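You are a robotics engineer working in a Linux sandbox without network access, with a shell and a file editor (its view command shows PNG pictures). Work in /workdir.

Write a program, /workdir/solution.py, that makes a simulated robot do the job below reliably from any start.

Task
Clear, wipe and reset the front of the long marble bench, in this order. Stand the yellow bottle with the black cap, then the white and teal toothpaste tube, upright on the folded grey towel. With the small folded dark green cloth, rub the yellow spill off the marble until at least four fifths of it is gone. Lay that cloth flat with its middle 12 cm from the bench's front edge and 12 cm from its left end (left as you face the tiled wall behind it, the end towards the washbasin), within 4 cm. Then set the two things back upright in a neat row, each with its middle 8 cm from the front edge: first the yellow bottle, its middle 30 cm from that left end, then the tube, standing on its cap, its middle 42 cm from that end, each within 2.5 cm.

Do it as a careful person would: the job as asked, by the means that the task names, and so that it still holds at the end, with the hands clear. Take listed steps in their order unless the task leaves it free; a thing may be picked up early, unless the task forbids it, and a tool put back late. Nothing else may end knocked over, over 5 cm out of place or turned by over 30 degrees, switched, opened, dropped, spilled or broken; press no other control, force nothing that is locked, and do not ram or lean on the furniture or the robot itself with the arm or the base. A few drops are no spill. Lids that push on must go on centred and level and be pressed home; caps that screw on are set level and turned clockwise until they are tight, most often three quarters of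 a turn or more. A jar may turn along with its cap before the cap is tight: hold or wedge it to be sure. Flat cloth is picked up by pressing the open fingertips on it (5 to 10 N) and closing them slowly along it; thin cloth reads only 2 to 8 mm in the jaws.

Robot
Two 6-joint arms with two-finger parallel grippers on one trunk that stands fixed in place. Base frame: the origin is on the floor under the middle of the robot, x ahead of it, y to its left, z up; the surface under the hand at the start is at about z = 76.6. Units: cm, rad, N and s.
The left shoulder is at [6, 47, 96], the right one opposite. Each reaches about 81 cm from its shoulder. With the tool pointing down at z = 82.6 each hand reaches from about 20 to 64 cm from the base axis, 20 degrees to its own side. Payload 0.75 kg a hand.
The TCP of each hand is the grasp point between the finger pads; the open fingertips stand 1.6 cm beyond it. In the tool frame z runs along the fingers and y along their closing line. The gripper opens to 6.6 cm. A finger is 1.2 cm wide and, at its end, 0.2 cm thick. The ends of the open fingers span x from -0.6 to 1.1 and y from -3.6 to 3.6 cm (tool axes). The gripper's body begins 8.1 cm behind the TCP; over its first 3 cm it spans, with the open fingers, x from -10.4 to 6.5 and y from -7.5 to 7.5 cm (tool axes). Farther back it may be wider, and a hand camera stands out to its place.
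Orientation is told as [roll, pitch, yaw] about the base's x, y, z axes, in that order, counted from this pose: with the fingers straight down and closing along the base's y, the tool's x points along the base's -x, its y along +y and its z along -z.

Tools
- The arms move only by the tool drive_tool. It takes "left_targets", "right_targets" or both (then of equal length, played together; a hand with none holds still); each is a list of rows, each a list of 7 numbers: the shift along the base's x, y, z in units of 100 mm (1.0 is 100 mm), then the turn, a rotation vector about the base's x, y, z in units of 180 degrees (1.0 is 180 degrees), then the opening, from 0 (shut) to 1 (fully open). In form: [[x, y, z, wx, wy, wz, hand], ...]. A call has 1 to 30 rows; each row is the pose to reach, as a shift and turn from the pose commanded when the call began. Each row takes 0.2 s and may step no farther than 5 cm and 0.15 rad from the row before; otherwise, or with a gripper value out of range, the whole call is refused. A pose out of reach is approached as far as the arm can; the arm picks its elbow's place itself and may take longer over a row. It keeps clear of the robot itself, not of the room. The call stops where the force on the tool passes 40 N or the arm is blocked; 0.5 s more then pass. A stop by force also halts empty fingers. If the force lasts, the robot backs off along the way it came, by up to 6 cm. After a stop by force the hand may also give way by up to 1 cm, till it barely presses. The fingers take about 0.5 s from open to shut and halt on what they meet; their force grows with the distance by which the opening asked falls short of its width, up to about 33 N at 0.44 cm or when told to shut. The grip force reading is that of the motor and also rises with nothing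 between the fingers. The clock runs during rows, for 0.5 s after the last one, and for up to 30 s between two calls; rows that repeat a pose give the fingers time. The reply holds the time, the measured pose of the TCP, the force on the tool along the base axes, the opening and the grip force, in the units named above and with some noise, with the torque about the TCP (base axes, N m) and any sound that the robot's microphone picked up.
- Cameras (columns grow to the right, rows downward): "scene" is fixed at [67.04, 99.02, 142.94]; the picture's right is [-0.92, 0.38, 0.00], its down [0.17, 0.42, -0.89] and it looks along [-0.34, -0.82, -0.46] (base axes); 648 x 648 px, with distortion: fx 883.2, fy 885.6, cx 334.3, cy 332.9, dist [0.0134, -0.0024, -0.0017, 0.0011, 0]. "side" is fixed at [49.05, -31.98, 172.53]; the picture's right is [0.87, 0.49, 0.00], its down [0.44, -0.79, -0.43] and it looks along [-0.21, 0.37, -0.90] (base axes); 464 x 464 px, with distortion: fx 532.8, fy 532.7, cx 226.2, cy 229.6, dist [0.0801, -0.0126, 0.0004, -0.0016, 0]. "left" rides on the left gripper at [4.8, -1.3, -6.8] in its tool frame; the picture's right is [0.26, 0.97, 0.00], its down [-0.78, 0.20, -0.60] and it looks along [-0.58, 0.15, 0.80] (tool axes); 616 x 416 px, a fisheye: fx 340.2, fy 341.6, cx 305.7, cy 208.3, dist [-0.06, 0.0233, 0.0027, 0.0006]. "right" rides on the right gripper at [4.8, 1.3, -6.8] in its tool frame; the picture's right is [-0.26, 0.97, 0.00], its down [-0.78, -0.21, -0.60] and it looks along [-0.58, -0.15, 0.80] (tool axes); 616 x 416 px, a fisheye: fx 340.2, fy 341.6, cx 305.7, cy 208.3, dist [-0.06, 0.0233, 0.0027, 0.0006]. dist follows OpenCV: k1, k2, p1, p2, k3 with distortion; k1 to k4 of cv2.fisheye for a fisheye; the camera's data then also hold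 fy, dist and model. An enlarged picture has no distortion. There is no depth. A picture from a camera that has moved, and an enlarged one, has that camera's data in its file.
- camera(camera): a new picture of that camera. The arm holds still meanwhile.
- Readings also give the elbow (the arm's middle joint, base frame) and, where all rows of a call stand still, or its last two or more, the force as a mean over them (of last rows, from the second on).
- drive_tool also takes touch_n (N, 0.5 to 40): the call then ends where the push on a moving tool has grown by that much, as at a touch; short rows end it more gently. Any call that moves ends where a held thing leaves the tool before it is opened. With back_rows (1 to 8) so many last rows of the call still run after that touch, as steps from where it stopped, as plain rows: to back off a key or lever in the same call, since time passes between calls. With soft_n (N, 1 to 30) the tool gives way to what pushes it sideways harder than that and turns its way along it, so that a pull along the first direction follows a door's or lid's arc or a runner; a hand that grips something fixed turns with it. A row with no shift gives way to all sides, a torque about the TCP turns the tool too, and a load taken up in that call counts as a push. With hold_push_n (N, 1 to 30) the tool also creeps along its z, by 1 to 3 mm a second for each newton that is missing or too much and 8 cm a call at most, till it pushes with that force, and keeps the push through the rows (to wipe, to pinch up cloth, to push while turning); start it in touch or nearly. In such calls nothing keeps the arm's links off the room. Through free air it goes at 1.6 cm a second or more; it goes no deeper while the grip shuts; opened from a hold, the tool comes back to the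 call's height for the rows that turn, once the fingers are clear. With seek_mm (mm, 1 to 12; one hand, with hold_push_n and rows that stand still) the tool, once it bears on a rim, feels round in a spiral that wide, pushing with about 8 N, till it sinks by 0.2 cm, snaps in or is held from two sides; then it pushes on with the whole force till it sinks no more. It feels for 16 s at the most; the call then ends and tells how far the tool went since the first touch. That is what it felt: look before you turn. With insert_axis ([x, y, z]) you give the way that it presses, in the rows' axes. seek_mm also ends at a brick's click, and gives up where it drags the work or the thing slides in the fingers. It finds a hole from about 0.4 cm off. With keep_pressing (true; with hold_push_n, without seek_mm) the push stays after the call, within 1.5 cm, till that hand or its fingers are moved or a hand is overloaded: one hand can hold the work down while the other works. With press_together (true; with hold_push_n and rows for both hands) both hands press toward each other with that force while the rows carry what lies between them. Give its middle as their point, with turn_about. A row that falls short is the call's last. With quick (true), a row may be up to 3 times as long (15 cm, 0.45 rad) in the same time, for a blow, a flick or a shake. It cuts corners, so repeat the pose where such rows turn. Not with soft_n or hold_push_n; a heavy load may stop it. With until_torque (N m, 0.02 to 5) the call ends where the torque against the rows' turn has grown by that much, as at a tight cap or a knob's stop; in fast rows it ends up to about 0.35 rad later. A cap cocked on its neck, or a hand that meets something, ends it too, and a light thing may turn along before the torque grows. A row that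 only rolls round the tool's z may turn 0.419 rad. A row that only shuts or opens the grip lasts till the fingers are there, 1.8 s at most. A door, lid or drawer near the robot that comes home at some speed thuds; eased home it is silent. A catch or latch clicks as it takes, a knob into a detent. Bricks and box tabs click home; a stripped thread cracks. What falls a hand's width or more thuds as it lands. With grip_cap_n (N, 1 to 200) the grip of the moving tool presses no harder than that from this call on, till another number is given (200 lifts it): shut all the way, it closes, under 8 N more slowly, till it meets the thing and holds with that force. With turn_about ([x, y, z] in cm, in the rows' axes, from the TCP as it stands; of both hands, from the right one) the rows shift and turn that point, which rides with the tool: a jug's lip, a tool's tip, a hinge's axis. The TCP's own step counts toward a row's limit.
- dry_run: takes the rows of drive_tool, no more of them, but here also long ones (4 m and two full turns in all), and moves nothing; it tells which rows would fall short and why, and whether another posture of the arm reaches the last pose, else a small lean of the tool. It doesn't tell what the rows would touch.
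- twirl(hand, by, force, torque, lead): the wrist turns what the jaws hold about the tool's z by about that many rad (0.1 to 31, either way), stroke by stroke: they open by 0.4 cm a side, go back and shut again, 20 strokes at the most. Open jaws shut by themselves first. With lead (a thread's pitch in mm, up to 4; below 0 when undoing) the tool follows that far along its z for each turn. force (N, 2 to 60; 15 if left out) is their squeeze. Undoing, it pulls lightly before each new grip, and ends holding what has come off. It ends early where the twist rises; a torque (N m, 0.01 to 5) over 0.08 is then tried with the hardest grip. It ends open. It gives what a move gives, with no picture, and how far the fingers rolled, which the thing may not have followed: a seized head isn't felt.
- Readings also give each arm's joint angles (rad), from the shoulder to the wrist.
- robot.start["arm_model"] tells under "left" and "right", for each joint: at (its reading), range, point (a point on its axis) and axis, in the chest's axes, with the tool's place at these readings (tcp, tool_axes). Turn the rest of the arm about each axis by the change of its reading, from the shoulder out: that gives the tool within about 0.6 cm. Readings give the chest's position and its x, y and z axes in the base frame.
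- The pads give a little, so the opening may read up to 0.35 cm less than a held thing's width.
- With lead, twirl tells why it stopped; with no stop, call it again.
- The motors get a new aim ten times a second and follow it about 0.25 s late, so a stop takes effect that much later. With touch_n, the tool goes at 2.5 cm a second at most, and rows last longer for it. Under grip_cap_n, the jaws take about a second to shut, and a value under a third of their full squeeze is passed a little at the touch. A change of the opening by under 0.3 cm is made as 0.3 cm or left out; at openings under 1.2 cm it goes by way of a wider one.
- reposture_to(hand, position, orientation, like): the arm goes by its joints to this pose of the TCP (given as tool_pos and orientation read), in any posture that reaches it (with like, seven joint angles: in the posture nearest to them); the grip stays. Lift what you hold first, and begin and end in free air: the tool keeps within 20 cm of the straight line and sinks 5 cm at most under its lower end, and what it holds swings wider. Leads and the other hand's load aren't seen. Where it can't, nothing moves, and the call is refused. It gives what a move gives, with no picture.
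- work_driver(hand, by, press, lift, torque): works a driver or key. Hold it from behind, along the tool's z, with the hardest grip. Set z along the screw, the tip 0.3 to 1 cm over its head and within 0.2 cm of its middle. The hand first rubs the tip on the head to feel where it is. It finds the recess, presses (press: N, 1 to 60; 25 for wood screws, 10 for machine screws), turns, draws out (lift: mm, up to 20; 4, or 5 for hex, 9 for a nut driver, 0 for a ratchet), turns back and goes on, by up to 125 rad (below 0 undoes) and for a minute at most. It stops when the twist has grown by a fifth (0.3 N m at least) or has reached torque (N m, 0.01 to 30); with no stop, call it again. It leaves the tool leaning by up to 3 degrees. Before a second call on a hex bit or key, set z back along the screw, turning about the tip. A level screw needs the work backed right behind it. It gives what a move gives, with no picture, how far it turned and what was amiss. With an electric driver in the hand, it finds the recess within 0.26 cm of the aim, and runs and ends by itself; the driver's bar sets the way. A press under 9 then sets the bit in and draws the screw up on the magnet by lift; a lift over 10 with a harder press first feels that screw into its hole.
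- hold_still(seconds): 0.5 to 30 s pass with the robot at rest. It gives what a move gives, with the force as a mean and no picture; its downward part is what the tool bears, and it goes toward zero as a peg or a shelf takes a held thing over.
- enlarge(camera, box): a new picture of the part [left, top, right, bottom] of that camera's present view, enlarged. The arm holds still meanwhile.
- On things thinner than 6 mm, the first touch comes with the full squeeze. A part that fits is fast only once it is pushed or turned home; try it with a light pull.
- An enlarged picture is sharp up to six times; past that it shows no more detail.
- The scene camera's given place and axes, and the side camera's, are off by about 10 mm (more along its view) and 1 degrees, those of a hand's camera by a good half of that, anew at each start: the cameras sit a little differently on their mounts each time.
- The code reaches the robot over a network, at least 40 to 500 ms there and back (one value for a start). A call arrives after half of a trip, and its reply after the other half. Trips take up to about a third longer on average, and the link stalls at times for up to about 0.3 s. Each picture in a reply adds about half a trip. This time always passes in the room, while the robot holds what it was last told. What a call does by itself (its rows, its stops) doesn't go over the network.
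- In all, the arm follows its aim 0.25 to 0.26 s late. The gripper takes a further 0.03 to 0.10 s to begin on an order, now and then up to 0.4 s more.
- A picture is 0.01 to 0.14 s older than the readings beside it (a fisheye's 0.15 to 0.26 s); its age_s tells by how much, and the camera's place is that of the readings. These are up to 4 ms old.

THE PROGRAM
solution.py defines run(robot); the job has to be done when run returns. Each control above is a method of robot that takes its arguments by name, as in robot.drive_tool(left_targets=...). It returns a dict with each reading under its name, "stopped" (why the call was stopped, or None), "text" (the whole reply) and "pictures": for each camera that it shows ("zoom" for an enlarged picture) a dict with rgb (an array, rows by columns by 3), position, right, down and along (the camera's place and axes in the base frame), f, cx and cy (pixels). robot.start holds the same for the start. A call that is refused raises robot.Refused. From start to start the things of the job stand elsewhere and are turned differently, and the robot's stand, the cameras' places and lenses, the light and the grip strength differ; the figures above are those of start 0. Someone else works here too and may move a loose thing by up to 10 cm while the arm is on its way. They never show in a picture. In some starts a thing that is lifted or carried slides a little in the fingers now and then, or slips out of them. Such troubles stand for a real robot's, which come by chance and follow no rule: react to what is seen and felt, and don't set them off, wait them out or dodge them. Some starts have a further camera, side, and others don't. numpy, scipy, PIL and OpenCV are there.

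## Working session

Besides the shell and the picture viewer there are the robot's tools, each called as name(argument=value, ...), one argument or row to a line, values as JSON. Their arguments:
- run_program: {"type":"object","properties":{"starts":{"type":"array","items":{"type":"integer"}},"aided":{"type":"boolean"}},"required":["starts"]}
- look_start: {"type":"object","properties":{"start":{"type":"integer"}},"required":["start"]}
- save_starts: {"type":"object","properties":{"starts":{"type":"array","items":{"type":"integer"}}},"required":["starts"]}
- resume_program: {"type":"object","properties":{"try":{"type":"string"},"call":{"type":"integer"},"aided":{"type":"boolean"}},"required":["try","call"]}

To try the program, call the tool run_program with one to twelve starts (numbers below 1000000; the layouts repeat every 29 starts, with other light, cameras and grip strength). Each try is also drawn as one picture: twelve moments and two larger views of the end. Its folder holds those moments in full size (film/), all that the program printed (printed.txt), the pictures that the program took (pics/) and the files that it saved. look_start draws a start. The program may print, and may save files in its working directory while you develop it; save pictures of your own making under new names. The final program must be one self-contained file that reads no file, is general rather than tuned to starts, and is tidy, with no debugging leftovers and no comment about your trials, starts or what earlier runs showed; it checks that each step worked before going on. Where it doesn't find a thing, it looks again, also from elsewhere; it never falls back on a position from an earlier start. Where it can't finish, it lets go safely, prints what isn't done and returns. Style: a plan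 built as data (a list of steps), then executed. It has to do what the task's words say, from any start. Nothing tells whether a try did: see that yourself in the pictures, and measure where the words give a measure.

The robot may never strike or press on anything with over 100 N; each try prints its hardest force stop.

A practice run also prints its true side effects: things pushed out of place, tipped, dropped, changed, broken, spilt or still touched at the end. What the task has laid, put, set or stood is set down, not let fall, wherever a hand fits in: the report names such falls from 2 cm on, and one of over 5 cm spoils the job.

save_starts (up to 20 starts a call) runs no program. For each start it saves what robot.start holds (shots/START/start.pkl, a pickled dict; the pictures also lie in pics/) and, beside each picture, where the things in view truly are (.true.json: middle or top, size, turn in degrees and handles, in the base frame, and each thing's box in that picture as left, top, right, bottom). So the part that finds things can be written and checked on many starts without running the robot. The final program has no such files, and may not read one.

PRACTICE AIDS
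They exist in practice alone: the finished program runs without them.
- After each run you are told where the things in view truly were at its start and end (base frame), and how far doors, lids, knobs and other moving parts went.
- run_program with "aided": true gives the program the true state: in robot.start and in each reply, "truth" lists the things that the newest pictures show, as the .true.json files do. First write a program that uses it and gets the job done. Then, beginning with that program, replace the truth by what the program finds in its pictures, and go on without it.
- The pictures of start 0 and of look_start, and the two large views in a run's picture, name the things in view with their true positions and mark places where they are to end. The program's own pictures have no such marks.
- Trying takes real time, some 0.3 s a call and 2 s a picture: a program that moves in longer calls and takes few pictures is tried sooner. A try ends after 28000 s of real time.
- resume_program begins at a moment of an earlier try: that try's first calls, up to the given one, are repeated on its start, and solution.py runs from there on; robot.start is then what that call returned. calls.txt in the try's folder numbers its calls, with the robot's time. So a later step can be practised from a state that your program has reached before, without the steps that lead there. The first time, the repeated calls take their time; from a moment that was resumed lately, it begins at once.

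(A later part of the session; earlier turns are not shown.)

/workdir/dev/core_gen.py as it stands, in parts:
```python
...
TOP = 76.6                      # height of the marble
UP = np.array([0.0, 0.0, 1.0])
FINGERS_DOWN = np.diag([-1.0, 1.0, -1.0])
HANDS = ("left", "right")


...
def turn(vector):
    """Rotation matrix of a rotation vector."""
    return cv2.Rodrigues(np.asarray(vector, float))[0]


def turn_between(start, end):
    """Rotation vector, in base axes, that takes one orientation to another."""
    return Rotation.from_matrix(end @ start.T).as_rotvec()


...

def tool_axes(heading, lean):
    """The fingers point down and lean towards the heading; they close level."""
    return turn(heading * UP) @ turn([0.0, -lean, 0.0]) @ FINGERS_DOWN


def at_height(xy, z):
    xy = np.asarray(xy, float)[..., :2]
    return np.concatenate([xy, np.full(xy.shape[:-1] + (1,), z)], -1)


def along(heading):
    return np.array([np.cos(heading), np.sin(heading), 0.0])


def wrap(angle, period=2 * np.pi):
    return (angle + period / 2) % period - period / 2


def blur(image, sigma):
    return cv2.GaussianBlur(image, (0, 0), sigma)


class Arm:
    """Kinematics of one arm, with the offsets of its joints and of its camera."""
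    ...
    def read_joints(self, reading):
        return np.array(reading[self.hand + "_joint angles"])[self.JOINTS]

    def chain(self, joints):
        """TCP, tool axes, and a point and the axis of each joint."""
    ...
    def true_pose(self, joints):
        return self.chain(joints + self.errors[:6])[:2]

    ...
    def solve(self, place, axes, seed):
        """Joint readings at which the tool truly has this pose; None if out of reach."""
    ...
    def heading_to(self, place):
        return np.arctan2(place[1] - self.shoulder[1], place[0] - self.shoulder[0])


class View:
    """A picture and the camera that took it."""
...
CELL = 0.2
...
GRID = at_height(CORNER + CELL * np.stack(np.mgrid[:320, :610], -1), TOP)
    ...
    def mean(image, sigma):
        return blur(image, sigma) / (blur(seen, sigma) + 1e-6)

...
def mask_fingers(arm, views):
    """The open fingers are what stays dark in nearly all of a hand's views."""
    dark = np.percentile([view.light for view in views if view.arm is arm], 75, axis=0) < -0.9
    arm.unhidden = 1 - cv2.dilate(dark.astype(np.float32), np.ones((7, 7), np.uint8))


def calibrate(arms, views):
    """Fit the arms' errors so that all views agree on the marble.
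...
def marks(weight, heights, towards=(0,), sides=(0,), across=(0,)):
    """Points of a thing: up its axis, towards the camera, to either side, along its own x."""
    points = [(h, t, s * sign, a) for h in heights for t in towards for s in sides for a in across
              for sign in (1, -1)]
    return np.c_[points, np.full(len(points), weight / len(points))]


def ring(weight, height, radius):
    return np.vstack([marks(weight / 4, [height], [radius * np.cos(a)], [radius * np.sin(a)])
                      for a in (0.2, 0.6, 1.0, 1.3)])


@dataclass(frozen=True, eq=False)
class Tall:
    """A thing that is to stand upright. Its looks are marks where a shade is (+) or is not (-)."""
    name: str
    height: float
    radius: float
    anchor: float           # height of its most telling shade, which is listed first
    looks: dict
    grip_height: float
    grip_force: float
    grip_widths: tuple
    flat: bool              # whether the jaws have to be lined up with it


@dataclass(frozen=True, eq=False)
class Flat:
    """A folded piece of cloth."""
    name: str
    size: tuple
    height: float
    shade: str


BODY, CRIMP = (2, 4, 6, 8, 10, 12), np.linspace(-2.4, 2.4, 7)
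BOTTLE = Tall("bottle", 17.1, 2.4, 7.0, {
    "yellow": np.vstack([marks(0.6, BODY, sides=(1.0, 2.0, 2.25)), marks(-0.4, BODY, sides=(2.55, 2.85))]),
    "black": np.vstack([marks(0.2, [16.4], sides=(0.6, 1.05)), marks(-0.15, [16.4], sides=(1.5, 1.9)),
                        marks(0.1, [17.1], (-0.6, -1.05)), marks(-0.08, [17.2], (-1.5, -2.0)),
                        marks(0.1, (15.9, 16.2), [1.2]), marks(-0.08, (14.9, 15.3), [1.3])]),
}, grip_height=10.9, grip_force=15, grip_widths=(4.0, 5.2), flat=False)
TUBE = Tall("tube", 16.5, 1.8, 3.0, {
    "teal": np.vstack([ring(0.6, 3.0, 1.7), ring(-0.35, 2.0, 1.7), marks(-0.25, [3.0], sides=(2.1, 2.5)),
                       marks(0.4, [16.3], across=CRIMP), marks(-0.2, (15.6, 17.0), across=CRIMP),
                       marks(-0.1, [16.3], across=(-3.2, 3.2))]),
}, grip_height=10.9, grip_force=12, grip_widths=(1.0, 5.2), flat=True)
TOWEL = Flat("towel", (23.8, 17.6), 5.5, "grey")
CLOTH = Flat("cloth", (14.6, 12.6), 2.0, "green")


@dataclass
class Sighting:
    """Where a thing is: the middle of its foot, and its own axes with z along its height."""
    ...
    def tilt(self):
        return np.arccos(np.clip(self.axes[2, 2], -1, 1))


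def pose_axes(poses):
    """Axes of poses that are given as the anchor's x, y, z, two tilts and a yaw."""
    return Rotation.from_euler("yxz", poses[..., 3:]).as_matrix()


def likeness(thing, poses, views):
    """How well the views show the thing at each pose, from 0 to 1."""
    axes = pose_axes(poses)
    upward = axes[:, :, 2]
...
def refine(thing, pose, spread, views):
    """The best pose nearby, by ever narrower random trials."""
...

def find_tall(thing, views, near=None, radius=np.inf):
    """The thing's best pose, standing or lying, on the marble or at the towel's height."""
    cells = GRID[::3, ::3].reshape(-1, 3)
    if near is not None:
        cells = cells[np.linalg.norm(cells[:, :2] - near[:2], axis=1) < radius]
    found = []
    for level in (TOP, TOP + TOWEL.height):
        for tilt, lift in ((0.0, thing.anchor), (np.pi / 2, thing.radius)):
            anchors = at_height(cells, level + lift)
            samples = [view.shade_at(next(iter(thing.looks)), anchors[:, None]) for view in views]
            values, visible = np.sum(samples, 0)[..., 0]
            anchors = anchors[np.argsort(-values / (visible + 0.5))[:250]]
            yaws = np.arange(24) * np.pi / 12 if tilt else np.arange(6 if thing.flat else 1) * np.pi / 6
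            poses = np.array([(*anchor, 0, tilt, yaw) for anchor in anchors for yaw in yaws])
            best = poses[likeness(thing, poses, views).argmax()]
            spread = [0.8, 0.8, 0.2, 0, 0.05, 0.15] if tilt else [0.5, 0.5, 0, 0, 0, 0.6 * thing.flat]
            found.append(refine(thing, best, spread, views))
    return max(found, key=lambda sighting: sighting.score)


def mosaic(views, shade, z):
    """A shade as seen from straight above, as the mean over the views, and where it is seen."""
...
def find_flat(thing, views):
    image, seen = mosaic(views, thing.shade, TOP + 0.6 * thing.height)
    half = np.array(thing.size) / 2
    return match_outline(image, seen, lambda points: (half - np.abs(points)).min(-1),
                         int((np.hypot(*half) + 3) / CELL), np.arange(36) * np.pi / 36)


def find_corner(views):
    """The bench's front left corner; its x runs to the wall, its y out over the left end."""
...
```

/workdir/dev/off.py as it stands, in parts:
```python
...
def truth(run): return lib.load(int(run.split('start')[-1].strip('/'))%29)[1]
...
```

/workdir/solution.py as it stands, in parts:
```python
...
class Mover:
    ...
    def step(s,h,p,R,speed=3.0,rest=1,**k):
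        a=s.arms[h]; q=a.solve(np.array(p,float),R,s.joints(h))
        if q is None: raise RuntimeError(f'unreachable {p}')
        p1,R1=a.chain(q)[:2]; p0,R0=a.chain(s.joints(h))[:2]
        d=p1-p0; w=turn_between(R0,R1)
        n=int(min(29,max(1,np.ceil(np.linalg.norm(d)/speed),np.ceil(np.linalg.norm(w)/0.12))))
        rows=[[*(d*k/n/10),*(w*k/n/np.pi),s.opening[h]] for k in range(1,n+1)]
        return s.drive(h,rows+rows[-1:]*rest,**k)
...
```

```bash
cd /workdir && python - <<'E'
s=open('src/a_head.py').read()
s=s.replace('''def tool_axes(heading, lean):
    """The fingers point down and lean towards the heading; they close level."""
    return turn(heading * UP) @ turn([0.0, -lean, 0.0]) @ FINGERS_DOWN


def at_height(xy, z):
    xy = np.asarray(xy, float)[..., :2]
    return np.concatenate([xy, np.full(xy.shape[:-1] + (1,), z)], -1)


def along(heading):
    return np.array([np.cos(heading), np.sin(heading), 0.0])
''','''def stacked(*columns):
    return np.stack(np.broadcast_arrays(*columns), -1).astype(float)


def at_height(places, z):
    places = np.asarray(places, float)
    return stacked(places[..., 0], places[..., 1], z)


def along(heading):
    return stacked(np.cos(heading), np.sin(heading), 0.0)


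def apart(first, second):
    """Distance as seen from above."""
    return np.linalg.norm(np.asarray(first)[..., :2] - np.asarray(second)[..., :2], axis=-1)


def hand_pose(places, heading, lean):
    """A hand's pose: the fingers point down, lean towards the heading and close level."""
    return stacked(*np.moveaxis(np.asarray(places, float), -1, 0), heading, lean)


def tool_axes(poses):
    forward, lean = along(poses[..., 3]), poses[..., 4:]
    x, z = -np.cos(lean) * forward - np.sin(lean) * UP, np.sin(lean) * forward - np.cos(lean) * UP
    return np.stack([x, np.cross(z, x), z], -1)


def shifted(poses, shift):
    return hand_pose(poses[..., :3] + shift, poses[..., 3], poses[..., 4])


def drawn_back(poses, distance):
    return shifted(poses, -np.asarray(distance)[..., None] * tool_axes(poses)[..., 2])


def filled_in(poses, step=2.0):
    """A path through these places or hand poses, in short steps."""
    path = [np.asarray(poses[0], float)]
    for pose in poses[1:]:
        change = pose - path[-1]
        length = max(np.linalg.norm(change[:3]), 20 * np.linalg.norm(change[3:]))
        path.extend(np.linspace(path[-1], pose, int(length / step) + 2)[1:])
    return np.array(path)
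''')
s=s.replace('''        return np.arctan2(place[1] - self.shoulder[1], place[0] - self.shoulder[0])
''','''        return np.arctan2(place[..., 1] - self.shoulder[1], place[..., 0] - self.shoulder[0])

    def slack(self, poses):
        """How far, roughly in cm, hand poses keep from a stretched arm and a straight wrist."""
        upper, fore, hand = np.linalg.norm(np.diff([*self.points[[1, 2, 4]], self.tcp], axis=0), axis=1)
        fingers = tool_axes(poses)[..., 2]
        wrist = poses[..., :3] - hand * fingers
        span, out = np.linalg.norm(wrist - self.shoulder, axis=-1), apart(wrist, self.shoulder)
        pitch = (np.arctan2(wrist[..., 2] - self.shoulder[2], out)
                 - np.arccos(np.clip((span ** 2 + fore ** 2 - upper ** 2) / (2 * span * fore), -1, 1)))
        heading = self.heading_to(wrist)
        bend = np.sin(pitch) * (fingers * along(heading)).sum(-1) - np.cos(pitch) * fingers[..., 2]
        return np.min([upper + fore - 1.0 - span, 15 * (bend - 0.25), out - 15,
                       10 * (2.5 - np.abs(poses[..., 3] - heading))], 0)
''')
open('src/a_head.py','w').write(s)
s=open('src/b_see.py').read()
old=s[s.index('@dataclass(frozen=True, eq=False)\nclass Tall'):s.index('@dataclass\nclass Sighting')]
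new='''@dataclass(frozen=True, eq=False)
class Thing:
    """Seen from above, a thing is a rectangle (core, in half sizes) grown by a radius."""
    name: str
    height: float
    core: tuple
    radius: float


@dataclass(frozen=True, eq=False)
class Flat(Thing):
    """A folded piece of cloth."""
    shade: str


@dataclass(frozen=True, eq=False)
class Tall(Thing):
    """A thing that is to stand upright. Its looks are marks where a shade is (+) or is not (-)."""
    anchor: float           # height of its most telling shade, which is listed first
    looks: dict
    grip_force: float
    grip_widths: tuple

    @property
    def is_round(self):
        return self.core[0] == self.core[1]


BODY, CRIMP = (2, 4, 6, 8, 10, 12), np.linspace(-2.4, 2.4, 7)
BOTTLE = Tall("bottle", 17.1, (0.0, 0.0), 2.4, anchor=7.0, grip_force=15, grip_widths=(4.0, 5.2), looks={
    "yellow": np.vstack([marks(0.6, BODY, sides=(1.0, 2.0, 2.25)), marks(-0.4, BODY, sides=(2.55, 2.85))]),
    "black": np.vstack([marks(0.2, [16.4], sides=(0.6, 1.05)), marks(-0.15, [16.4], sides=(1.5, 1.9)),
                        marks(0.1, [17.1], (-0.6, -1.05)), marks(-0.08, [17.2], (-1.5, -2.0)),
                        marks(0.1, (15.9, 16.2), [1.2]), marks(-0.08, (14.9, 15.3), [1.3])])})
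TUBE = Tall("tube", 16.5, (1.0, 0.0), 1.8, anchor=3.0, grip_force=12, grip_widths=(0.8, 5.4), looks={
    "teal": np.vstack([ring(0.6, 3.0, 1.7), ring(-0.35, 2.0, 1.7), marks(-0.25, [3.0], sides=(2.1, 2.5)),
                       marks(0.4, [16.3], across=CRIMP), marks(-0.2, (15.6, 17.0), across=CRIMP),
                       marks(-0.1, [16.3], across=(-3.2, 3.2))])})
TOWEL = Flat("towel", 5.5, (11.9, 8.8), 0.0, shade="grey")
CLOTH = Flat("cloth", 2.0, (7.3, 6.3), 0.0, shade="green")
THINGS = (BOTTLE, TUBE, TOWEL, CLOTH)


'''
s=s.replace(old,new).replace("np.arange(6 if thing.flat else 1)","np.arange(1 if thing.is_round else 6)").replace("0.6 * thing.flat]","0 if thing.is_round else 0.6]")
s=s.replace("half = np.array(thing.size) / 2","half = np.array(thing.core)")
s=s.replace('''        return np.arccos(np.clip(self.axes[2, 2], -1, 1))
''','''        return np.arccos(np.clip(self.axes[2, 2], -1, 1))

    def local(self, points):
        return (points - self.foot) @ self.axes

    def point(self, *local):
        return self.foot + self.axes @ local

    def pose(self, thing):
        return np.r_[self.point(0, 0, thing.anchor), Rotation.from_matrix(self.axes).as_euler("yxz")]
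''')
s=s.replace('''def find_tall(thing, views, near=None, radius=np.inf):''','''def find_tall(thing, views):''').replace('''    if near is not None:
        cells = cells[np.linalg.norm(cells[:, :2] - near[:2], axis=1) < radius]
''','')
s+='''

def find_yellow(views, free):
    """The cells of the grid, among the free ones, that are stained yellow, and how many are unseen."""
    image, seen = mosaic(views, "spill", TOP)
    known = free & (seen > 0.5)
    stained = known & (blur(image, 1.0) > np.median(image[known]) + 0.045)
    return cv2.morphologyEx(stained.astype(np.uint8), cv2.MORPH_OPEN, np.ones((3, 3), np.uint8)) > 0, free & ~known
'''
open('src/b_see.py','w').write(s)
E
cat > src/c_plan.py <<'E'


# ---------------------------------------------------------------- planning

SAFE = 103.5        # an empty hand at this height passes over everything
GRIP = 10.9         # height of the grip above a tall thing's foot
LIFT = 3.0          # carried things stay this little above what lies below
LEANS = np.radians([15, 20, 25, 30, 35, 40])
SWINGS = np.radians(np.arange(-90, 91, 7.5))        # headings, from straight out of the shoulder
HAND_SHAPE = np.array(
    [(x * (1 + 1.5 * s), y * (3.6 + 3.9 * s), 1.6 - 9.7 * s)
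     for s in np.linspace(0, 1, 5) for x in (-0.6, 1.1) for y in (-1, 1)]
    + [(x, y, -8.1) for x in np.linspace(-10.4, 6.5, 6) for y in np.linspace(-7.5, 7.5, 5)]
    + [(7.0, y, -6.0) for y in (-2.5, 2.5)]
    + [(5 * np.cos(a), 5 * np.sin(a), z) for a in np.arange(6) * np.pi / 3 for z in (-13, -18)])


def side_gap(thing, where, points):
    """Distance of points from a thing's outline, below 0 within it."""
    out = np.abs(where.local(points)[..., :2]) - thing.core
    return np.linalg.norm(out.clip(0), axis=-1) + out.max(-1).clip(max=0) - thing.radius


def gap(scene, points):
    """Distance of points from the nearest thing of a scene."""
    nearest = np.full(points.shape[:-1], np.inf)
    for thing, where in scene.items():
        side = side_gap(thing, where, points)
        end = np.abs(where.local(points)[..., 2] - thing.height / 2) - thing.height / 2
        nearest = np.minimum(nearest, np.hypot(side.clip(0), end.clip(0)) + np.maximum(side, end).clip(max=0))
    return nearest


def hand_gap(scene, poses):
    points = poses[..., None, :3] + HAND_SHAPE @ np.swapaxes(tool_axes(poses), -1, -2)
    return gap(scene, points).min(-1)


def inset(corner, points):
    """How far points lie within the bench's front edge and left end."""
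    local = corner.local(points)
    return np.minimum(local[..., 0], -local[..., 1])


def stand_off(grips):
    """Where a hand waits, above everything, before it goes to a grip along its fingers."""
    return drawn_back(grips, np.maximum(15.0, (SAFE - grips[..., 2]) / np.cos(grips[..., 4])))


def rate_grips(arm, feet, scene, yaw=None):
    """Grips on things that stand at these places, by place, lean and heading, and their merits.

    A grip is usable if its merit is above 0. With a yaw, the jaws should meet the thing's flat sides.
    """
    feet = np.asarray(feet)[..., None, None, :]
    grips = hand_pose(feet + GRIP * UP, arm.heading_to(feet) + SWINGS, LEANS[:, None])
    reach = np.min([arm.slack(poses) for poses in (grips, shifted(grips, LIFT * UP), stand_off(grips))], 0)
    room = np.min([hand_gap(scene, drawn_back(grips, back)) for back in (0, 4, 8)], 0)
    merit = np.minimum(reach.clip(max=2.0) + 1.0, room.clip(max=3.5) - 0.5) * np.where(reach > 0, 1, 0)
    ease = np.exp(-0.15 * SWINGS ** 2 - 2 * (LEANS[:, None] - 0.42) ** 2)
    if yaw is not None:
        askew = np.abs(wrap(grips[..., 3] - yaw, np.pi))
        ease = ease * np.maximum(np.exp(-(askew / 0.85) ** 4 - 0.3 * askew), 0.4 * (askew > 1.45))
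    return grips, merit * ease


def pair_grips(picks, puts):
    """The best pick and put with the same lean, which keeps the thing upright, and their merit."""
    merits = np.minimum(picks[1].max(-1), puts[1].max(-1)) + 0.05 * (picks[1].max(-1) + puts[1].max(-1))
    lean = merits.argmax()
    merit = min(picks[1][lean].max(), puts[1][lean].max())
    return (*(grips[lean, rates[lean].argmax()] for grips, rates in (picks, puts)), merit)


def detours(start, end):
    """The straight way between two places or poses, and ways by one point beside it."""
    side = np.zeros_like(start)
    side[:3] = along(np.arctan2(end[1] - start[1], end[0] - start[0]) + np.pi / 2)
    yield filled_in([start, end])
    for share in (0.1, 0.3, 0.5, 0.7, 0.9):
        for aside in (-12, -9, -6, -3, 3, 6, 9, 12):
            yield filled_in([start, start + share * (end - start) + aside * side, end])


def plan_carry(arm, thing, pick, put, scene, corner):
    """A low way for a held thing: round what is tall if possible, and over the rest."""
    best, best_merit = None, -np.inf
    flat = {other: where for other, where in scene.items() if isinstance(other, Flat)}
    for path in detours(pick, put):
        travelled = np.r_[0, np.cumsum(apart(path[1:], path[:-1]))]
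        for below, cost in ((flat, 0.0), (scene, 2.5)):
            floor = np.full(len(path), TOP)
            for other, where in below.items():
                ends = [where.point(0, 0, z) for z in np.linspace(0, other.height, 5)]
                near = side_gap(other, where, at_height(path, where.foot[2])) < thing.radius + 3.0
                floor[near] = np.maximum(floor[near], max(end[2] for end in ends) + other.radius * np.sin(where.tilt))
            floor[[0, -1]] = np.maximum(floor[[0, -1]], np.array([pick[2], put[2]]) - GRIP)
            path[:, 2] = (floor - 1.5 * np.abs(travelled - travelled[:, None])).max(1) + LIFT + GRIP
            load = path[:, None, :3] + np.outer(np.linspace(-GRIP, thing.height - GRIP, 5), UP)
            tall = {other: where for other, where in scene.items() if other not in flat}
            room = min(gap(tall, load).min() - thing.radius - thing.core[0], hand_gap(scene, path).min(), 3.5)
            edge = min(inset(corner, path[:, :3]).min() - 1.0, 4.0)
            merit = min(room, edge) - cost - 0.04 * travelled[-1]
            if arm.slack(path).min() > -0.5 and room > 0.5 and merit > best_merit:
                best, best_merit = path.copy(), merit
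    if best is None:
        raise Trouble(f"no free way to carry the {thing.name}")
    return best


def pressing_poses(arm, tips, heading):
    """Hand poses that put the fingertips at these places, leaning as the reach needs it."""
    lean = np.radians(np.clip(2.3 * (apart(tips, arm.shoulder) - 51), 0, 42))
    poses = hand_pose(tips, heading, lean)
    return shifted(poses, -tool_axes(poses) @ FINGERTIPS)


def plan_look(arm, point, swing, keep_off):
    """A pose above everything from which the hand's camera has a point between the fingers."""
    distances = np.array([16, 12, 20, 8, 24, 28, 4, 32, 36, 40, 45, 50, 55, 60])
    heading = arm.heading_to(point) + swing
    lean = np.minimum(np.arctan2(distances + 5, SAFE + 9 - point[2]) - 0.42, 0.6)
    poses = hand_pose(at_height(point - distances[:, None] * along(heading), SAFE + 2), heading, lean)
    usable = (arm.slack(poses) > 0) & (poses[:, 0] > 18) & (apart(poses[:, None], keep_off).min(1) > 26)
    return poses[usable.argmax()] if usable.any() else None
E
cat > src/d_rig.py <<'E'


# ------------------------------------------------------------------ motion

PARK = {"left": np.array([26, 38, 110, -0.4, 0.0]), "right": np.array([26, -38, 110, 0.4, 0.0])}


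class Rig:
    """The robot, moved in true poses."""

    def __init__(self, robot):
        self.robot, self.reading = robot, robot.start
        self.arms = {hand: Arm(robot.start, hand) for hand in HANDS}
        self.opening = dict.fromkeys(HANDS, 1.0)

    def joints(self, hand):
        return self.arms[hand].read_joints(self.reading)

    def width(self, hand):
        return self.reading[hand + "_width"]

    def pose(self, hand):
        arm = self.arms[hand]
        place, axes = arm.true_pose(self.joints(hand))
        heading = arm.heading_to(place) + wrap(np.arctan2(-axes[0, 1], axes[1, 1]) - arm.heading_to(place))
        return hand_pose(place, heading, np.arctan2(-axes[2, 0], -axes[2, 2]))

    def look(self, hand):
        picture = self.robot.camera(camera=hand)["pictures"][hand]
        return View(picture, self.arms[hand], self.joints(hand))

    def drive(self, hand, rows, **options):
        try:
            self.reading = self.robot.drive_tool(**{hand + "_targets": np.array(rows).tolist()}, **options)
        except self.robot.Refused as refusal:
            raise Trouble(f"a move was refused: {refusal}") from None
        if self.reading["stopped"]:
            raise Trouble(f"the {hand} hand was stopped: {self.reading['stopped']}")

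    def follow(self, hand, poses, speed, blind=False):
        """Go through these poses at so many cm a row.

        A blind move makes only the steps between them, so a push of the soft arm stays as it is.
        """
        arm, joints, stops = self.arms[hand], self.joints(hand), []
        path = filled_in(poses if blind else [self.pose(hand), *poses], speed)
        for pose in path:
            joints = arm.solve(pose[:3], tool_axes(pose), joints)
            if joints is None:
                raise Trouble(f"the {hand} hand cannot reach {pose[:3].round(1)}")
            stops.append(arm.chain(joints)[:2])
        if not blind:
            stops.insert(0, arm.chain(self.joints(hand))[:2])
        for first in range(0, len(stops) - 1, 29):
            place, axes = stops[first]
            rows = [[*(goal - place) / 10, *turn_between(axes, goal_axes) / np.pi, self.opening[hand]]
                    for goal, goal_axes in stops[first + 1:first + 30]]
            self.drive(hand, rows + rows[-1:])

    def settle(self, hand, pose, within=0.25):
        """Take up what the soft joints have left of a move."""
        for _ in range(4):
            miss = self.pose(hand) - pose
            if np.linalg.norm(miss[:3]) < within and np.abs(miss[3:]).max() < 0.02 + within / 50:
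                return
            self.follow(hand, [pose], 1.5)

    def travel(self, hand, pose):
        """Take an empty hand to a pose, by way of the safe height."""
        now = self.pose(hand)
        if np.abs(now - pose)[:3].max() < 2.0 and np.abs(now - pose)[3:].max() < 0.1:
            return
        above = [shifted(end, max(SAFE - end[2], 0) * UP) for end in (now, pose)]
        self.follow(hand, [*above, pose], 2.6)

    def make_way_for(self, hand):
        self.travel(OTHER[hand], PARK[OTHER[hand]])

    def grip(self, hand, force):
        self.opening[hand] = 0.0
        self.drive(hand, [[0.0] * 7] * 3, grip_cap_n=force)

    def release(self, hand):
        self.opening[hand] = 1.0
        self.drive(hand, [[0.0] * 6 + [1.0]])

    def lower_to_touch(self, hand, height):
        """Step down until the hand, expected to touch at this height, sinks no further."""
        for _ in range(8):
            before = self.pose(hand)[2]
            self.drive(hand, [[0, 0, -0.025 * step, 0, 0, 0, self.opening[hand]] for step in (1, 2, 2)])
            after = self.pose(hand)[2]
            note("   down", round(after - height, 2), round(after - before, 2), self.reading[hand + "_wrist_force"])  #DBG
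            if after < height + 0.3 and before - after < 0.12:
                return

    def withdraw(self, hand):
        """Draw the open hand back along its fingers until it is above everything."""
        now = self.pose(hand)
        if now[2] < SAFE - 1.5:
            self.follow(hand, [drawn_back(now, 7.0)], 1.2)
            self.follow(hand, [stand_off(now)], 2.0)
E
python - <<'E'
s=open('/workdir/src/a_head.py').read()
s=s.replace('''HANDS = ("left", "right")
''','''FINGERTIPS = np.array([1.0, 0.0, 1.6])      # in the tool frame
HANDS = ("left", "right")
OTHER = {"left": "right", "right": "left"}


class Trouble(Exception):
    """Something did not go as planned."""
''')
open('/workdir/src/a_head.py','w').write(s)
E
cat > src/e_job.py <<'E'


# ----------------------------------------------------------------- the job

SURVEY = {      # x, y, z, heading, lean
    "right": [(28, -32, 112, 0.0, -0.17), (30, -30, 102, 0.9, 0.17), (32, -14, 102, 0.9, 0.52),
              (32, -2, 103, 1.2, 0.35), (36, -15, 106, 1.9, 0.0), (30, -12, 108, -0.3, 0.0),
              (42, -25, 103, 1.2, -0.17), (26, -20, 102, 0.3, 0.35), (30, -18, 110, 0.9, -0.17),
              (28, -38, 108, 0.5, 0.0)],
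    "left": [(26, 30, 112, 0.0, -0.17), (30, 24, 103, -0.9, 0.17), (32, 14, 102, -0.9, 0.52),
             (32, 2, 103, -1.2, 0.35), (38, 24, 106, -1.9, 0.0), (30, 10, 108, 0.3, 0.0),
             (42, 25, 103, -1.2, -0.17), (26, 20, 102, -0.3, 0.35), (30, 18, 110, -0.9, -0.17),
             (28, 36, 108, -0.5, 0.0)]}
OVERVIEW = {"right": [(26, -28, 112, 0.0, -0.1), (28, -22, 108, 0.7, 0.0), (28, -8, 108, 0.7, 0.0)],
            "left": [(26, 28, 112, 0.0, -0.1), (28, 22, 108, -0.7, 0.0), (28, 8, 108, -0.7, 0.0)]}
SURE = 0.33         # the least score of a sighting that is believed
PRESS = 1.5         # how far the soft arm is sent beyond the cloth's top, in cm


class Job:
    """The steps of the job, and what is known of the bench."""

    def __init__(self, robot):
        self.rig = Rig(robot)
        self.views = [View(robot.start["pictures"][hand], self.rig.arms[hand], self.rig.joints(hand))
                      for hand in HANDS]
        self.corner, self.scene = None, {}
        self.spill, self.spill_area = np.zeros((0, 3)), None

    # Looking

    def tour(self, poses):
        views = []
        for hand in poses:
            self.rig.make_way_for(hand)
            for pose in np.array(poses[hand], float):
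                self.rig.travel(hand, pose)
                views.append(self.rig.look(hand))
        return views

    def look_at(self, point):
        """Views of a point by both hands, each from two sides."""
        plans = {hand: [plan_look(arm, point, swing, [PARK[OTHER[hand]]]) for swing in (-0.45, 0.45)]
                 for hand, arm in self.rig.arms.items()}
        return self.tour({hand: [pose for pose in poses if pose is not None] for hand, poses in plans.items()})

    def recognise(self, thing, views):
        where = (find_tall if isinstance(thing, Tall) else find_flat)(thing, views)
        told(self, thing, where, "found")  #DBG
        if where.score > SURE:
            self.scene[thing] = where
        return where.score > SURE

    def locate(self, thing):
        """Find a thing anew: where it was last seen, or else anywhere on the bench."""
        views = []
        if thing in self.scene:
            views = self.look_at(self.scene[thing].point(0, 0, thing.height / 2))
            if self.recognise(thing, views):
                return views
        views += self.tour(OVERVIEW)
        if not self.recognise(thing, views):
            raise Trouble(f"the {thing.name} is nowhere to be seen")
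        return views

    def confirm(self, thing, view):
        """Whether a close view shows a standing thing where it is thought to be; mends small errors."""
        known = self.scene[thing]
        where = refine(thing, known.pose(thing), [0.5, 0.5, 0, 0, 0, 0], [view])
        told(self, thing, where, "confirm")  #DBG
        if where.score < SURE or apart(where.foot, known.foot) > 1.8:
            return False
        self.scene[thing] = where
        return True

    def others(self, thing):
        return {other: where for other, where in self.scene.items() if other is not thing}

    def on_bench(self, depth, from_end):
        return self.corner.point(depth, -from_end, 0)

    def free_marble(self):
        """The cells of the grid on the front of the bench that nothing covers."""
        return ((inset(self.corner, GRID) > 1.0) & (self.corner.local(GRID)[..., 0] < 28)
                & (self.corner.local(GRID)[..., 1] > -58) & (gap(self.scene, GRID) > 1.5))

    def survey(self):
        """Calibrate the arms, then find the bench's corner and all things."""
        self.views += self.tour(SURVEY)
        miss, shared = calibrate(self.rig.arms, self.views)
        note("calibration", miss, shared)  #DBG
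        if miss > 0.008 or shared < 300:
            raise Trouble("the hands' views do not agree")
        for arm in self.rig.arms.values():
            mask_fingers(arm, self.views)
        self.corner = find_corner(self.views)
        told(self, None, self.corner, "corner")  #DBG
        if self.corner.score < SURE:
            raise Trouble("the bench's corner is not seen")
        for thing in THINGS:
            if not self.recognise(thing, self.views):
                self.locate(thing)
        self.spill = GRID[find_yellow(self.views, self.free_marble())[0]]

    # Moving the tall things

    def plan_leg(self, thing, goal):
        """The hand, pick and put that bring a thing to its goal, or to where the other hand can go on."""
        where, others = self.scene[thing], self.others(thing)
        yaw = None if thing.is_round else where.yaw
        picks = {hand: rate_grips(arm, where.foot, others, yaw) for hand, arm in self.rig.arms.items()}
        legs = [(hand, *pair_grips(picks[hand], rate_grips(arm, goal, others)))
                for hand, arm in self.rig.arms.items()]
        if max(leg[-1] for leg in legs) < 0.4:
            spots = GRID[::10, ::10].reshape(-1, 3)
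            room = np.minimum(gap(others, spots) - thing.radius, inset(self.corner, spots) - 2.5)
            if len(self.spill):
                room = np.minimum(room, apart(spots[:, None], self.spill[::7]).min(1) - thing.radius + 2.0)
            usable = (room > 2.5) & (self.corner.local(spots)[:, 0] < 26) & (np.abs(spots[:, 1]) < 25)
            spots, room = spots[usable], room[usable].clip(max=4.0)
            rated = {hand: rate_grips(arm, spots, others) for hand, arm in self.rig.arms.items()}
            for hand in HANDS:
                onward = rate_grips(self.rig.arms[OTHER[hand]], goal, others)[1].max(-1)
                onward = np.minimum(rated[OTHER[hand]][1].max(-1), onward).max(-1)
                for grips, merits, spot, space, rest in zip(*rated[hand], spots, room, onward):
                    pick, put, merit = pair_grips(picks[hand], (grips, merits))
                    way = apart(spot, where.foot) + apart(spot, goal)
                    legs.append((hand, pick, put, min(merit, rest, 2.0) * space / 4 * np.exp(-way / 100)))
        hand, pick, put, merit = max(legs, key=lambda leg: leg[-1])
        note("leg", thing.name, hand, pick, put, round(merit, 2))  #DBG
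        if merit <= 0:
            raise Trouble(f"no hand can bring the {thing.name} to its place")
        return hand, pick, put

    def pick_up(self, hand, thing, pick):
        """Go in along the fingers, looking twice, and grip. Returns the pose of the grip."""
        self.rig.travel(hand, stand_off(pick))
        for back in (8.0, 3.5):
            if not self.confirm(thing, self.rig.look(hand)):
                raise Trouble(f"the {thing.name} is not where it was")
            pick = hand_pose(self.scene[thing].foot + GRIP * UP, *pick[3:])
            self.rig.follow(hand, [drawn_back(pick, back)], 1.5)
            self.rig.settle(hand, drawn_back(pick, back), 0.5)
        self.rig.follow(hand, [pick], 1.0)
        self.rig.settle(hand, pick)
        self.rig.grip(hand, thing.grip_force)
        self.check_hold(hand, thing)
        return self.rig.pose(hand)

    def check_hold(self, hand, thing):
        held(self, hand, thing)  #DBG
        if not thing.grip_widths[0] < self.rig.width(hand) < thing.grip_widths[1]:
            raise Trouble(f"the {thing.name} is not in the fingers")

    def set_down(self, hand, thing, put):
        self.rig.settle(hand, shifted(put, 1.2 * UP), 0.4)
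        self.check_hold(hand, thing)
        self.rig.lower_to_touch(hand, put[2])
        held(self, hand, thing)  #DBG
        pose, edgewise = self.rig.pose(hand), self.rig.width(hand) > 3.6
        self.scene[thing] = Sighting(at_height(pose, put[2] - GRIP), turn((pose[3] + edgewise * np.pi / 2) * UP))
        self.rig.release(hand)
        self.rig.withdraw(hand)
        if not self.confirm(thing, self.rig.look(hand)):
            raise Trouble(f"the {thing.name} does not stand where it was put")

    def carry(self, thing, goal):
        """One leg of a thing's way to its goal."""
        if self.scene[thing].tilt > 0.5:
            raise Trouble(f"the {thing.name} lies on its side")
        hand, pick, put = self.plan_leg(thing, goal)
        arm = self.rig.arms[hand]
        path = plan_carry(arm, thing, pick, put, self.others(thing), self.corner)
        watch = plan_look(self.rig.arms[OTHER[hand]], put[:3] - 3 * UP, 0.0, path)
        self.rig.travel(OTHER[hand], PARK[OTHER[hand]] if watch is None else watch)
        pick = self.pick_up(hand, thing, pick)
        self.rig.look(hand)  #DBG
        path = plan_carry(arm, thing, hand_pose(pick[:3], pick[3], put[4]), put, self.others(thing), self.corner)
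        self.rig.follow(hand, [shifted(path[0], 0.8 * UP)], 1.0)
        self.rig.settle(hand, path[0], 1.0)
        self.check_hold(hand, thing)
        self.rig.follow(hand, path[1:], 1.5)
        self.rig.look(hand); self.rig.look(OTHER[hand])  #DBG
        self.check_hold(hand, thing)
        self.rig.follow(hand, [shifted(put, 1.2 * UP)], 1.0)
        self.set_down(hand, thing, put)

    def stands_on_towel(self, thing):
        where = self.scene[thing]
        return (where.tilt < 0.2 and where.foot[2] > TOP + TOWEL.height - 1.0
                and side_gap(TOWEL, self.scene[TOWEL], where.foot) < -2.5)

    def towel_spot(self, thing):
        """One half of the towel: the free one, or for the first thing the farther one."""
        towel = self.scene[TOWEL]
        halves = [towel.point(x, 0, TOWEL.height) for x in (-5.5, 5.5)]
        other = self.scene[TUBE if thing is BOTTLE else BOTTLE]
        return max(halves, key=lambda spot: apart(spot, other.foot))

    def stand_on_towel(self, thing):
        for _ in range(3):
            if not self.stands_on_towel(thing):
                self.carry(thing, self.towel_spot(thing))
        if not self.stands_on_towel(thing):
            raise Trouble(f"the {thing.name} is not on the towel")

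    def stands_at(self, thing, goal, within):
        where = self.scene[thing]
        return where.tilt < 0.2 and np.linalg.norm(where.foot - goal) < within

    def stand_in_row(self, thing, depth, from_end):
        goal = self.on_bench(depth, from_end)
        for _ in range(3):
            if not self.stands_at(thing, goal, 1.5):
                self.carry(thing, goal)
        if not self.stands_at(thing, goal, 2.0):
            raise Trouble(f"the {thing.name} is not at its place")

    # Working with the cloth

    def cloth_room(self, middles):
        """How far the cloth keeps from other things and the edges with its middle at these places."""
        cloth = self.scene[CLOTH]
        outline = filled_in([cloth.point(x * CLOTH.core[0], y * CLOTH.core[1], 1.0) - cloth.foot
                             for x, y in ((1, 1), (1, -1), (-1, -1), (-1, 1), (1, 1))], 2.5)
        points = middles[..., None, :] + outline
        return np.minimum(gap(self.others(CLOTH), points), inset(self.corner, points) + 1.0).min(-1)

    def slide_cloth(self, stops):
        """Press the open fingertips on the cloth and slide it so that its middle passes these stops."""
        cloth, others = self.scene[CLOTH], self.others(CLOTH)
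        first = max(detours(cloth.foot, stops[0]),
                    key=lambda way: self.cloth_room(way).clip(max=2.0).sum() - 2.1 * len(way))
        middles = np.vstack([first, filled_in(stops)[1:]])
        options = []
        for hand, arm in self.rig.arms.items():
            toward = along(arm.heading_to(cloth.foot))
            for off_middle in (0.0, 2.0, 4.0):
                for swing in np.arange(-0.9, 1.0, 0.3):
                    tips = middles + CLOTH.height * UP - off_middle * toward
                    poses = pressing_poses(arm, tips, arm.heading_to(cloth.foot) + swing)
                    way = np.vstack([drawn_back(poses[0], 10.0), poses, drawn_back(poses[-1], 10.0)])
                    tall = {thing: where for thing, where in others.items() if isinstance(thing, Tall)}
                    merit = min(arm.slack(way).min().clip(max=1.0) * 3, hand_gap(tall, way).min() - 1.0, 3.0)
                    options.append((merit * np.exp(-0.2 * off_middle - 0.2 * swing ** 2), hand, poses))
        merit, hand, poses = max(options, key=lambda option: option[0])
        note("slide", hand, round(merit, 2), poses[0], np.array(stops)[:, :2].round(1).tolist())  #DBG
        if merit <= 0:
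            raise Trouble("no hand can slide the cloth there")
        self.rig.make_way_for(hand)
        self.rig.travel(hand, stand_off(poses[0]))
        view = self.rig.look(hand)  #DBG
        above = shifted(poses[0], 0.8 * UP)
        self.rig.follow(hand, [drawn_back(above, 4.0), above], 1.5)
        self.rig.settle(hand, above, 0.4)
        pressed = shifted(poses, -PRESS * UP)
        self.rig.follow(hand, [self.rig.pose(hand), pressed[0]], 0.6, blind=True)
        note("pressed", self.rig.pose(hand) - poses[0], self.rig.reading[hand + "_wrist_force"])  #DBG
        self.rig.follow(hand, pressed, 2.0, blind=True)
        note("slid", self.rig.pose(hand) - poses[-1], self.rig.reading[hand + "_wrist_force"])  #DBG
        self.rig.follow(hand, [pressed[-1], shifted(poses[-1], 5.0 * UP)], 1.2, blind=True)
        self.rig.withdraw(hand)
        self.scene[CLOTH] = Sighting(middles[-1], cloth.axes)

    def measure_spill(self, views):
        stained, unseen = find_yellow(views, self.free_marble())
        self.spill = GRID[stained]
        note("spill", len(self.spill) * CELL ** 2, self.spill.mean(0) if len(self.spill) else 0, unseen.sum() * CELL ** 2)  #DBG
        return len(self.spill) * CELL ** 2

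    def wipe(self):
        """Rub to and fro along the bench, well past the spill, since the cloth's edge pushes some ahead."""
        if self.spill_area is None:
            views = self.look_at(self.on_bench(18, 32))
            if not self.recognise(CLOTH, views):
                self.locate(CLOTH)
            self.spill_area = self.measure_spill(views)
            if self.spill_area < 10:
                self.spill_area = None
                raise Trouble("the spill is not seen")
        for _ in range(3):
            depth, side, _ = self.corner.local(self.spill.mean(0))
            stops = []
            for deeper, leftward in ((0, 0), (0, 14), (-3, 14), (-3, -9), (1, -9), (1, 14), (-1, -9), (-1, 18)):
                way = filled_in([self.corner.point(max(depth, 12), side, 0),
                                 self.corner.point(max(depth + deeper, 9), min(side + leftward, -12), 0)], 0.5)
                stops.append(way[max(np.cumprod(self.cloth_room(way) > 2.0).sum() - 1, 0)])
            self.slide_cloth(stops)
            views = self.look_at(self.corner.point(depth, side + 6, 0))
            if not self.recognise(CLOTH, views):
                self.locate(CLOTH)
            if self.measure_spill(views) < 0.08 * self.spill_area:
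                return
        if len(self.spill) * CELL ** 2 > 0.2 * self.spill_area:
            raise Trouble("too much of the spill is left")

    def lay_cloth(self, depth, from_end):
        goal = self.on_bench(depth, from_end)
        for _ in range(3):
            if apart(self.scene[CLOTH].foot, goal) > 1.8:
                self.slide_cloth([goal])
                self.locate(CLOTH)
        if apart(self.scene[CLOTH].foot, goal) > 3.0:
            raise Trouble("the cloth is not at its place")

    # Ending a step

    def let_go(self):
        """Set down what a hand still holds, and take both hands out of the way."""
        for hand in HANDS:
            if self.rig.opening[hand] < 1.0:
                self.rig.release(hand)
            self.rig.withdraw(hand)

    def park(self):
        for hand in HANDS:
            self.rig.travel(hand, PARK[hand])

    def recover(self):
        self.let_go()
        if self.corner is not None:
            views = self.tour(OVERVIEW)
            for thing in THINGS:
                if not self.recognise(thing, views):
                    self.locate(thing)


PLAN = [
    ("survey the bench", Job.survey, ()),
    ("stand the bottle on the towel", Job.stand_on_towel, (BOTTLE,)),
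    ("stand the tube on the towel", Job.stand_on_towel, (TUBE,)),
    ("rub the spill off", Job.wipe, ()),
    ("lay the cloth at the left end", Job.lay_cloth, (12, 12)),
    ("set the bottle back", Job.stand_in_row, (BOTTLE, 8, 30)),
    ("set the tube back", Job.stand_in_row, (TUBE, 8, 42)),
    ("take the hands away", Job.park, ()),
]
ATTEMPTS = 3


def run(robot):
    job = Job(robot)
    for index, (name, action, arguments) in enumerate(PLAN):
        note("=====", name)  #DBG
        for attempt in range(ATTEMPTS):
            try:
                if attempt:
                    job.recover()
                action(job, *arguments)
                break
            except Trouble as trouble:
                print(f"{name}: {trouble}")
        else:
            job.let_go()
            print("Not done:", "; ".join(step[0] for step in PLAN[index:]))
            return
    print("The job is done.")
E
cat > src/z_dbg.py <<'E'


import pickle, builtins, traceback, time
np.set_printoptions(precision=2, suppress=True, linewidth=190)
NAMES = {'bottle': 'hand wash bottle', 'tube': 'toothpaste tube', 'towel': 'folded hand towel', 'cloth': 'folded cleaning cloth'}
_out = open('out.txt', 'w')
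class Log:
    def __init__(s, robot):
        s._r = robot; s.log = [('start', {}, robot.start)]; s.start = robot.start; s.Refused = robot.Refused; s.T = {}; s.t = 0; s.upd(robot.start)
    def upd(s, o):
        s.t = o.get('t', s.t)
        for t in o.get('truth', []): s.T[t['name']] = (len(s.log) - 1, t)
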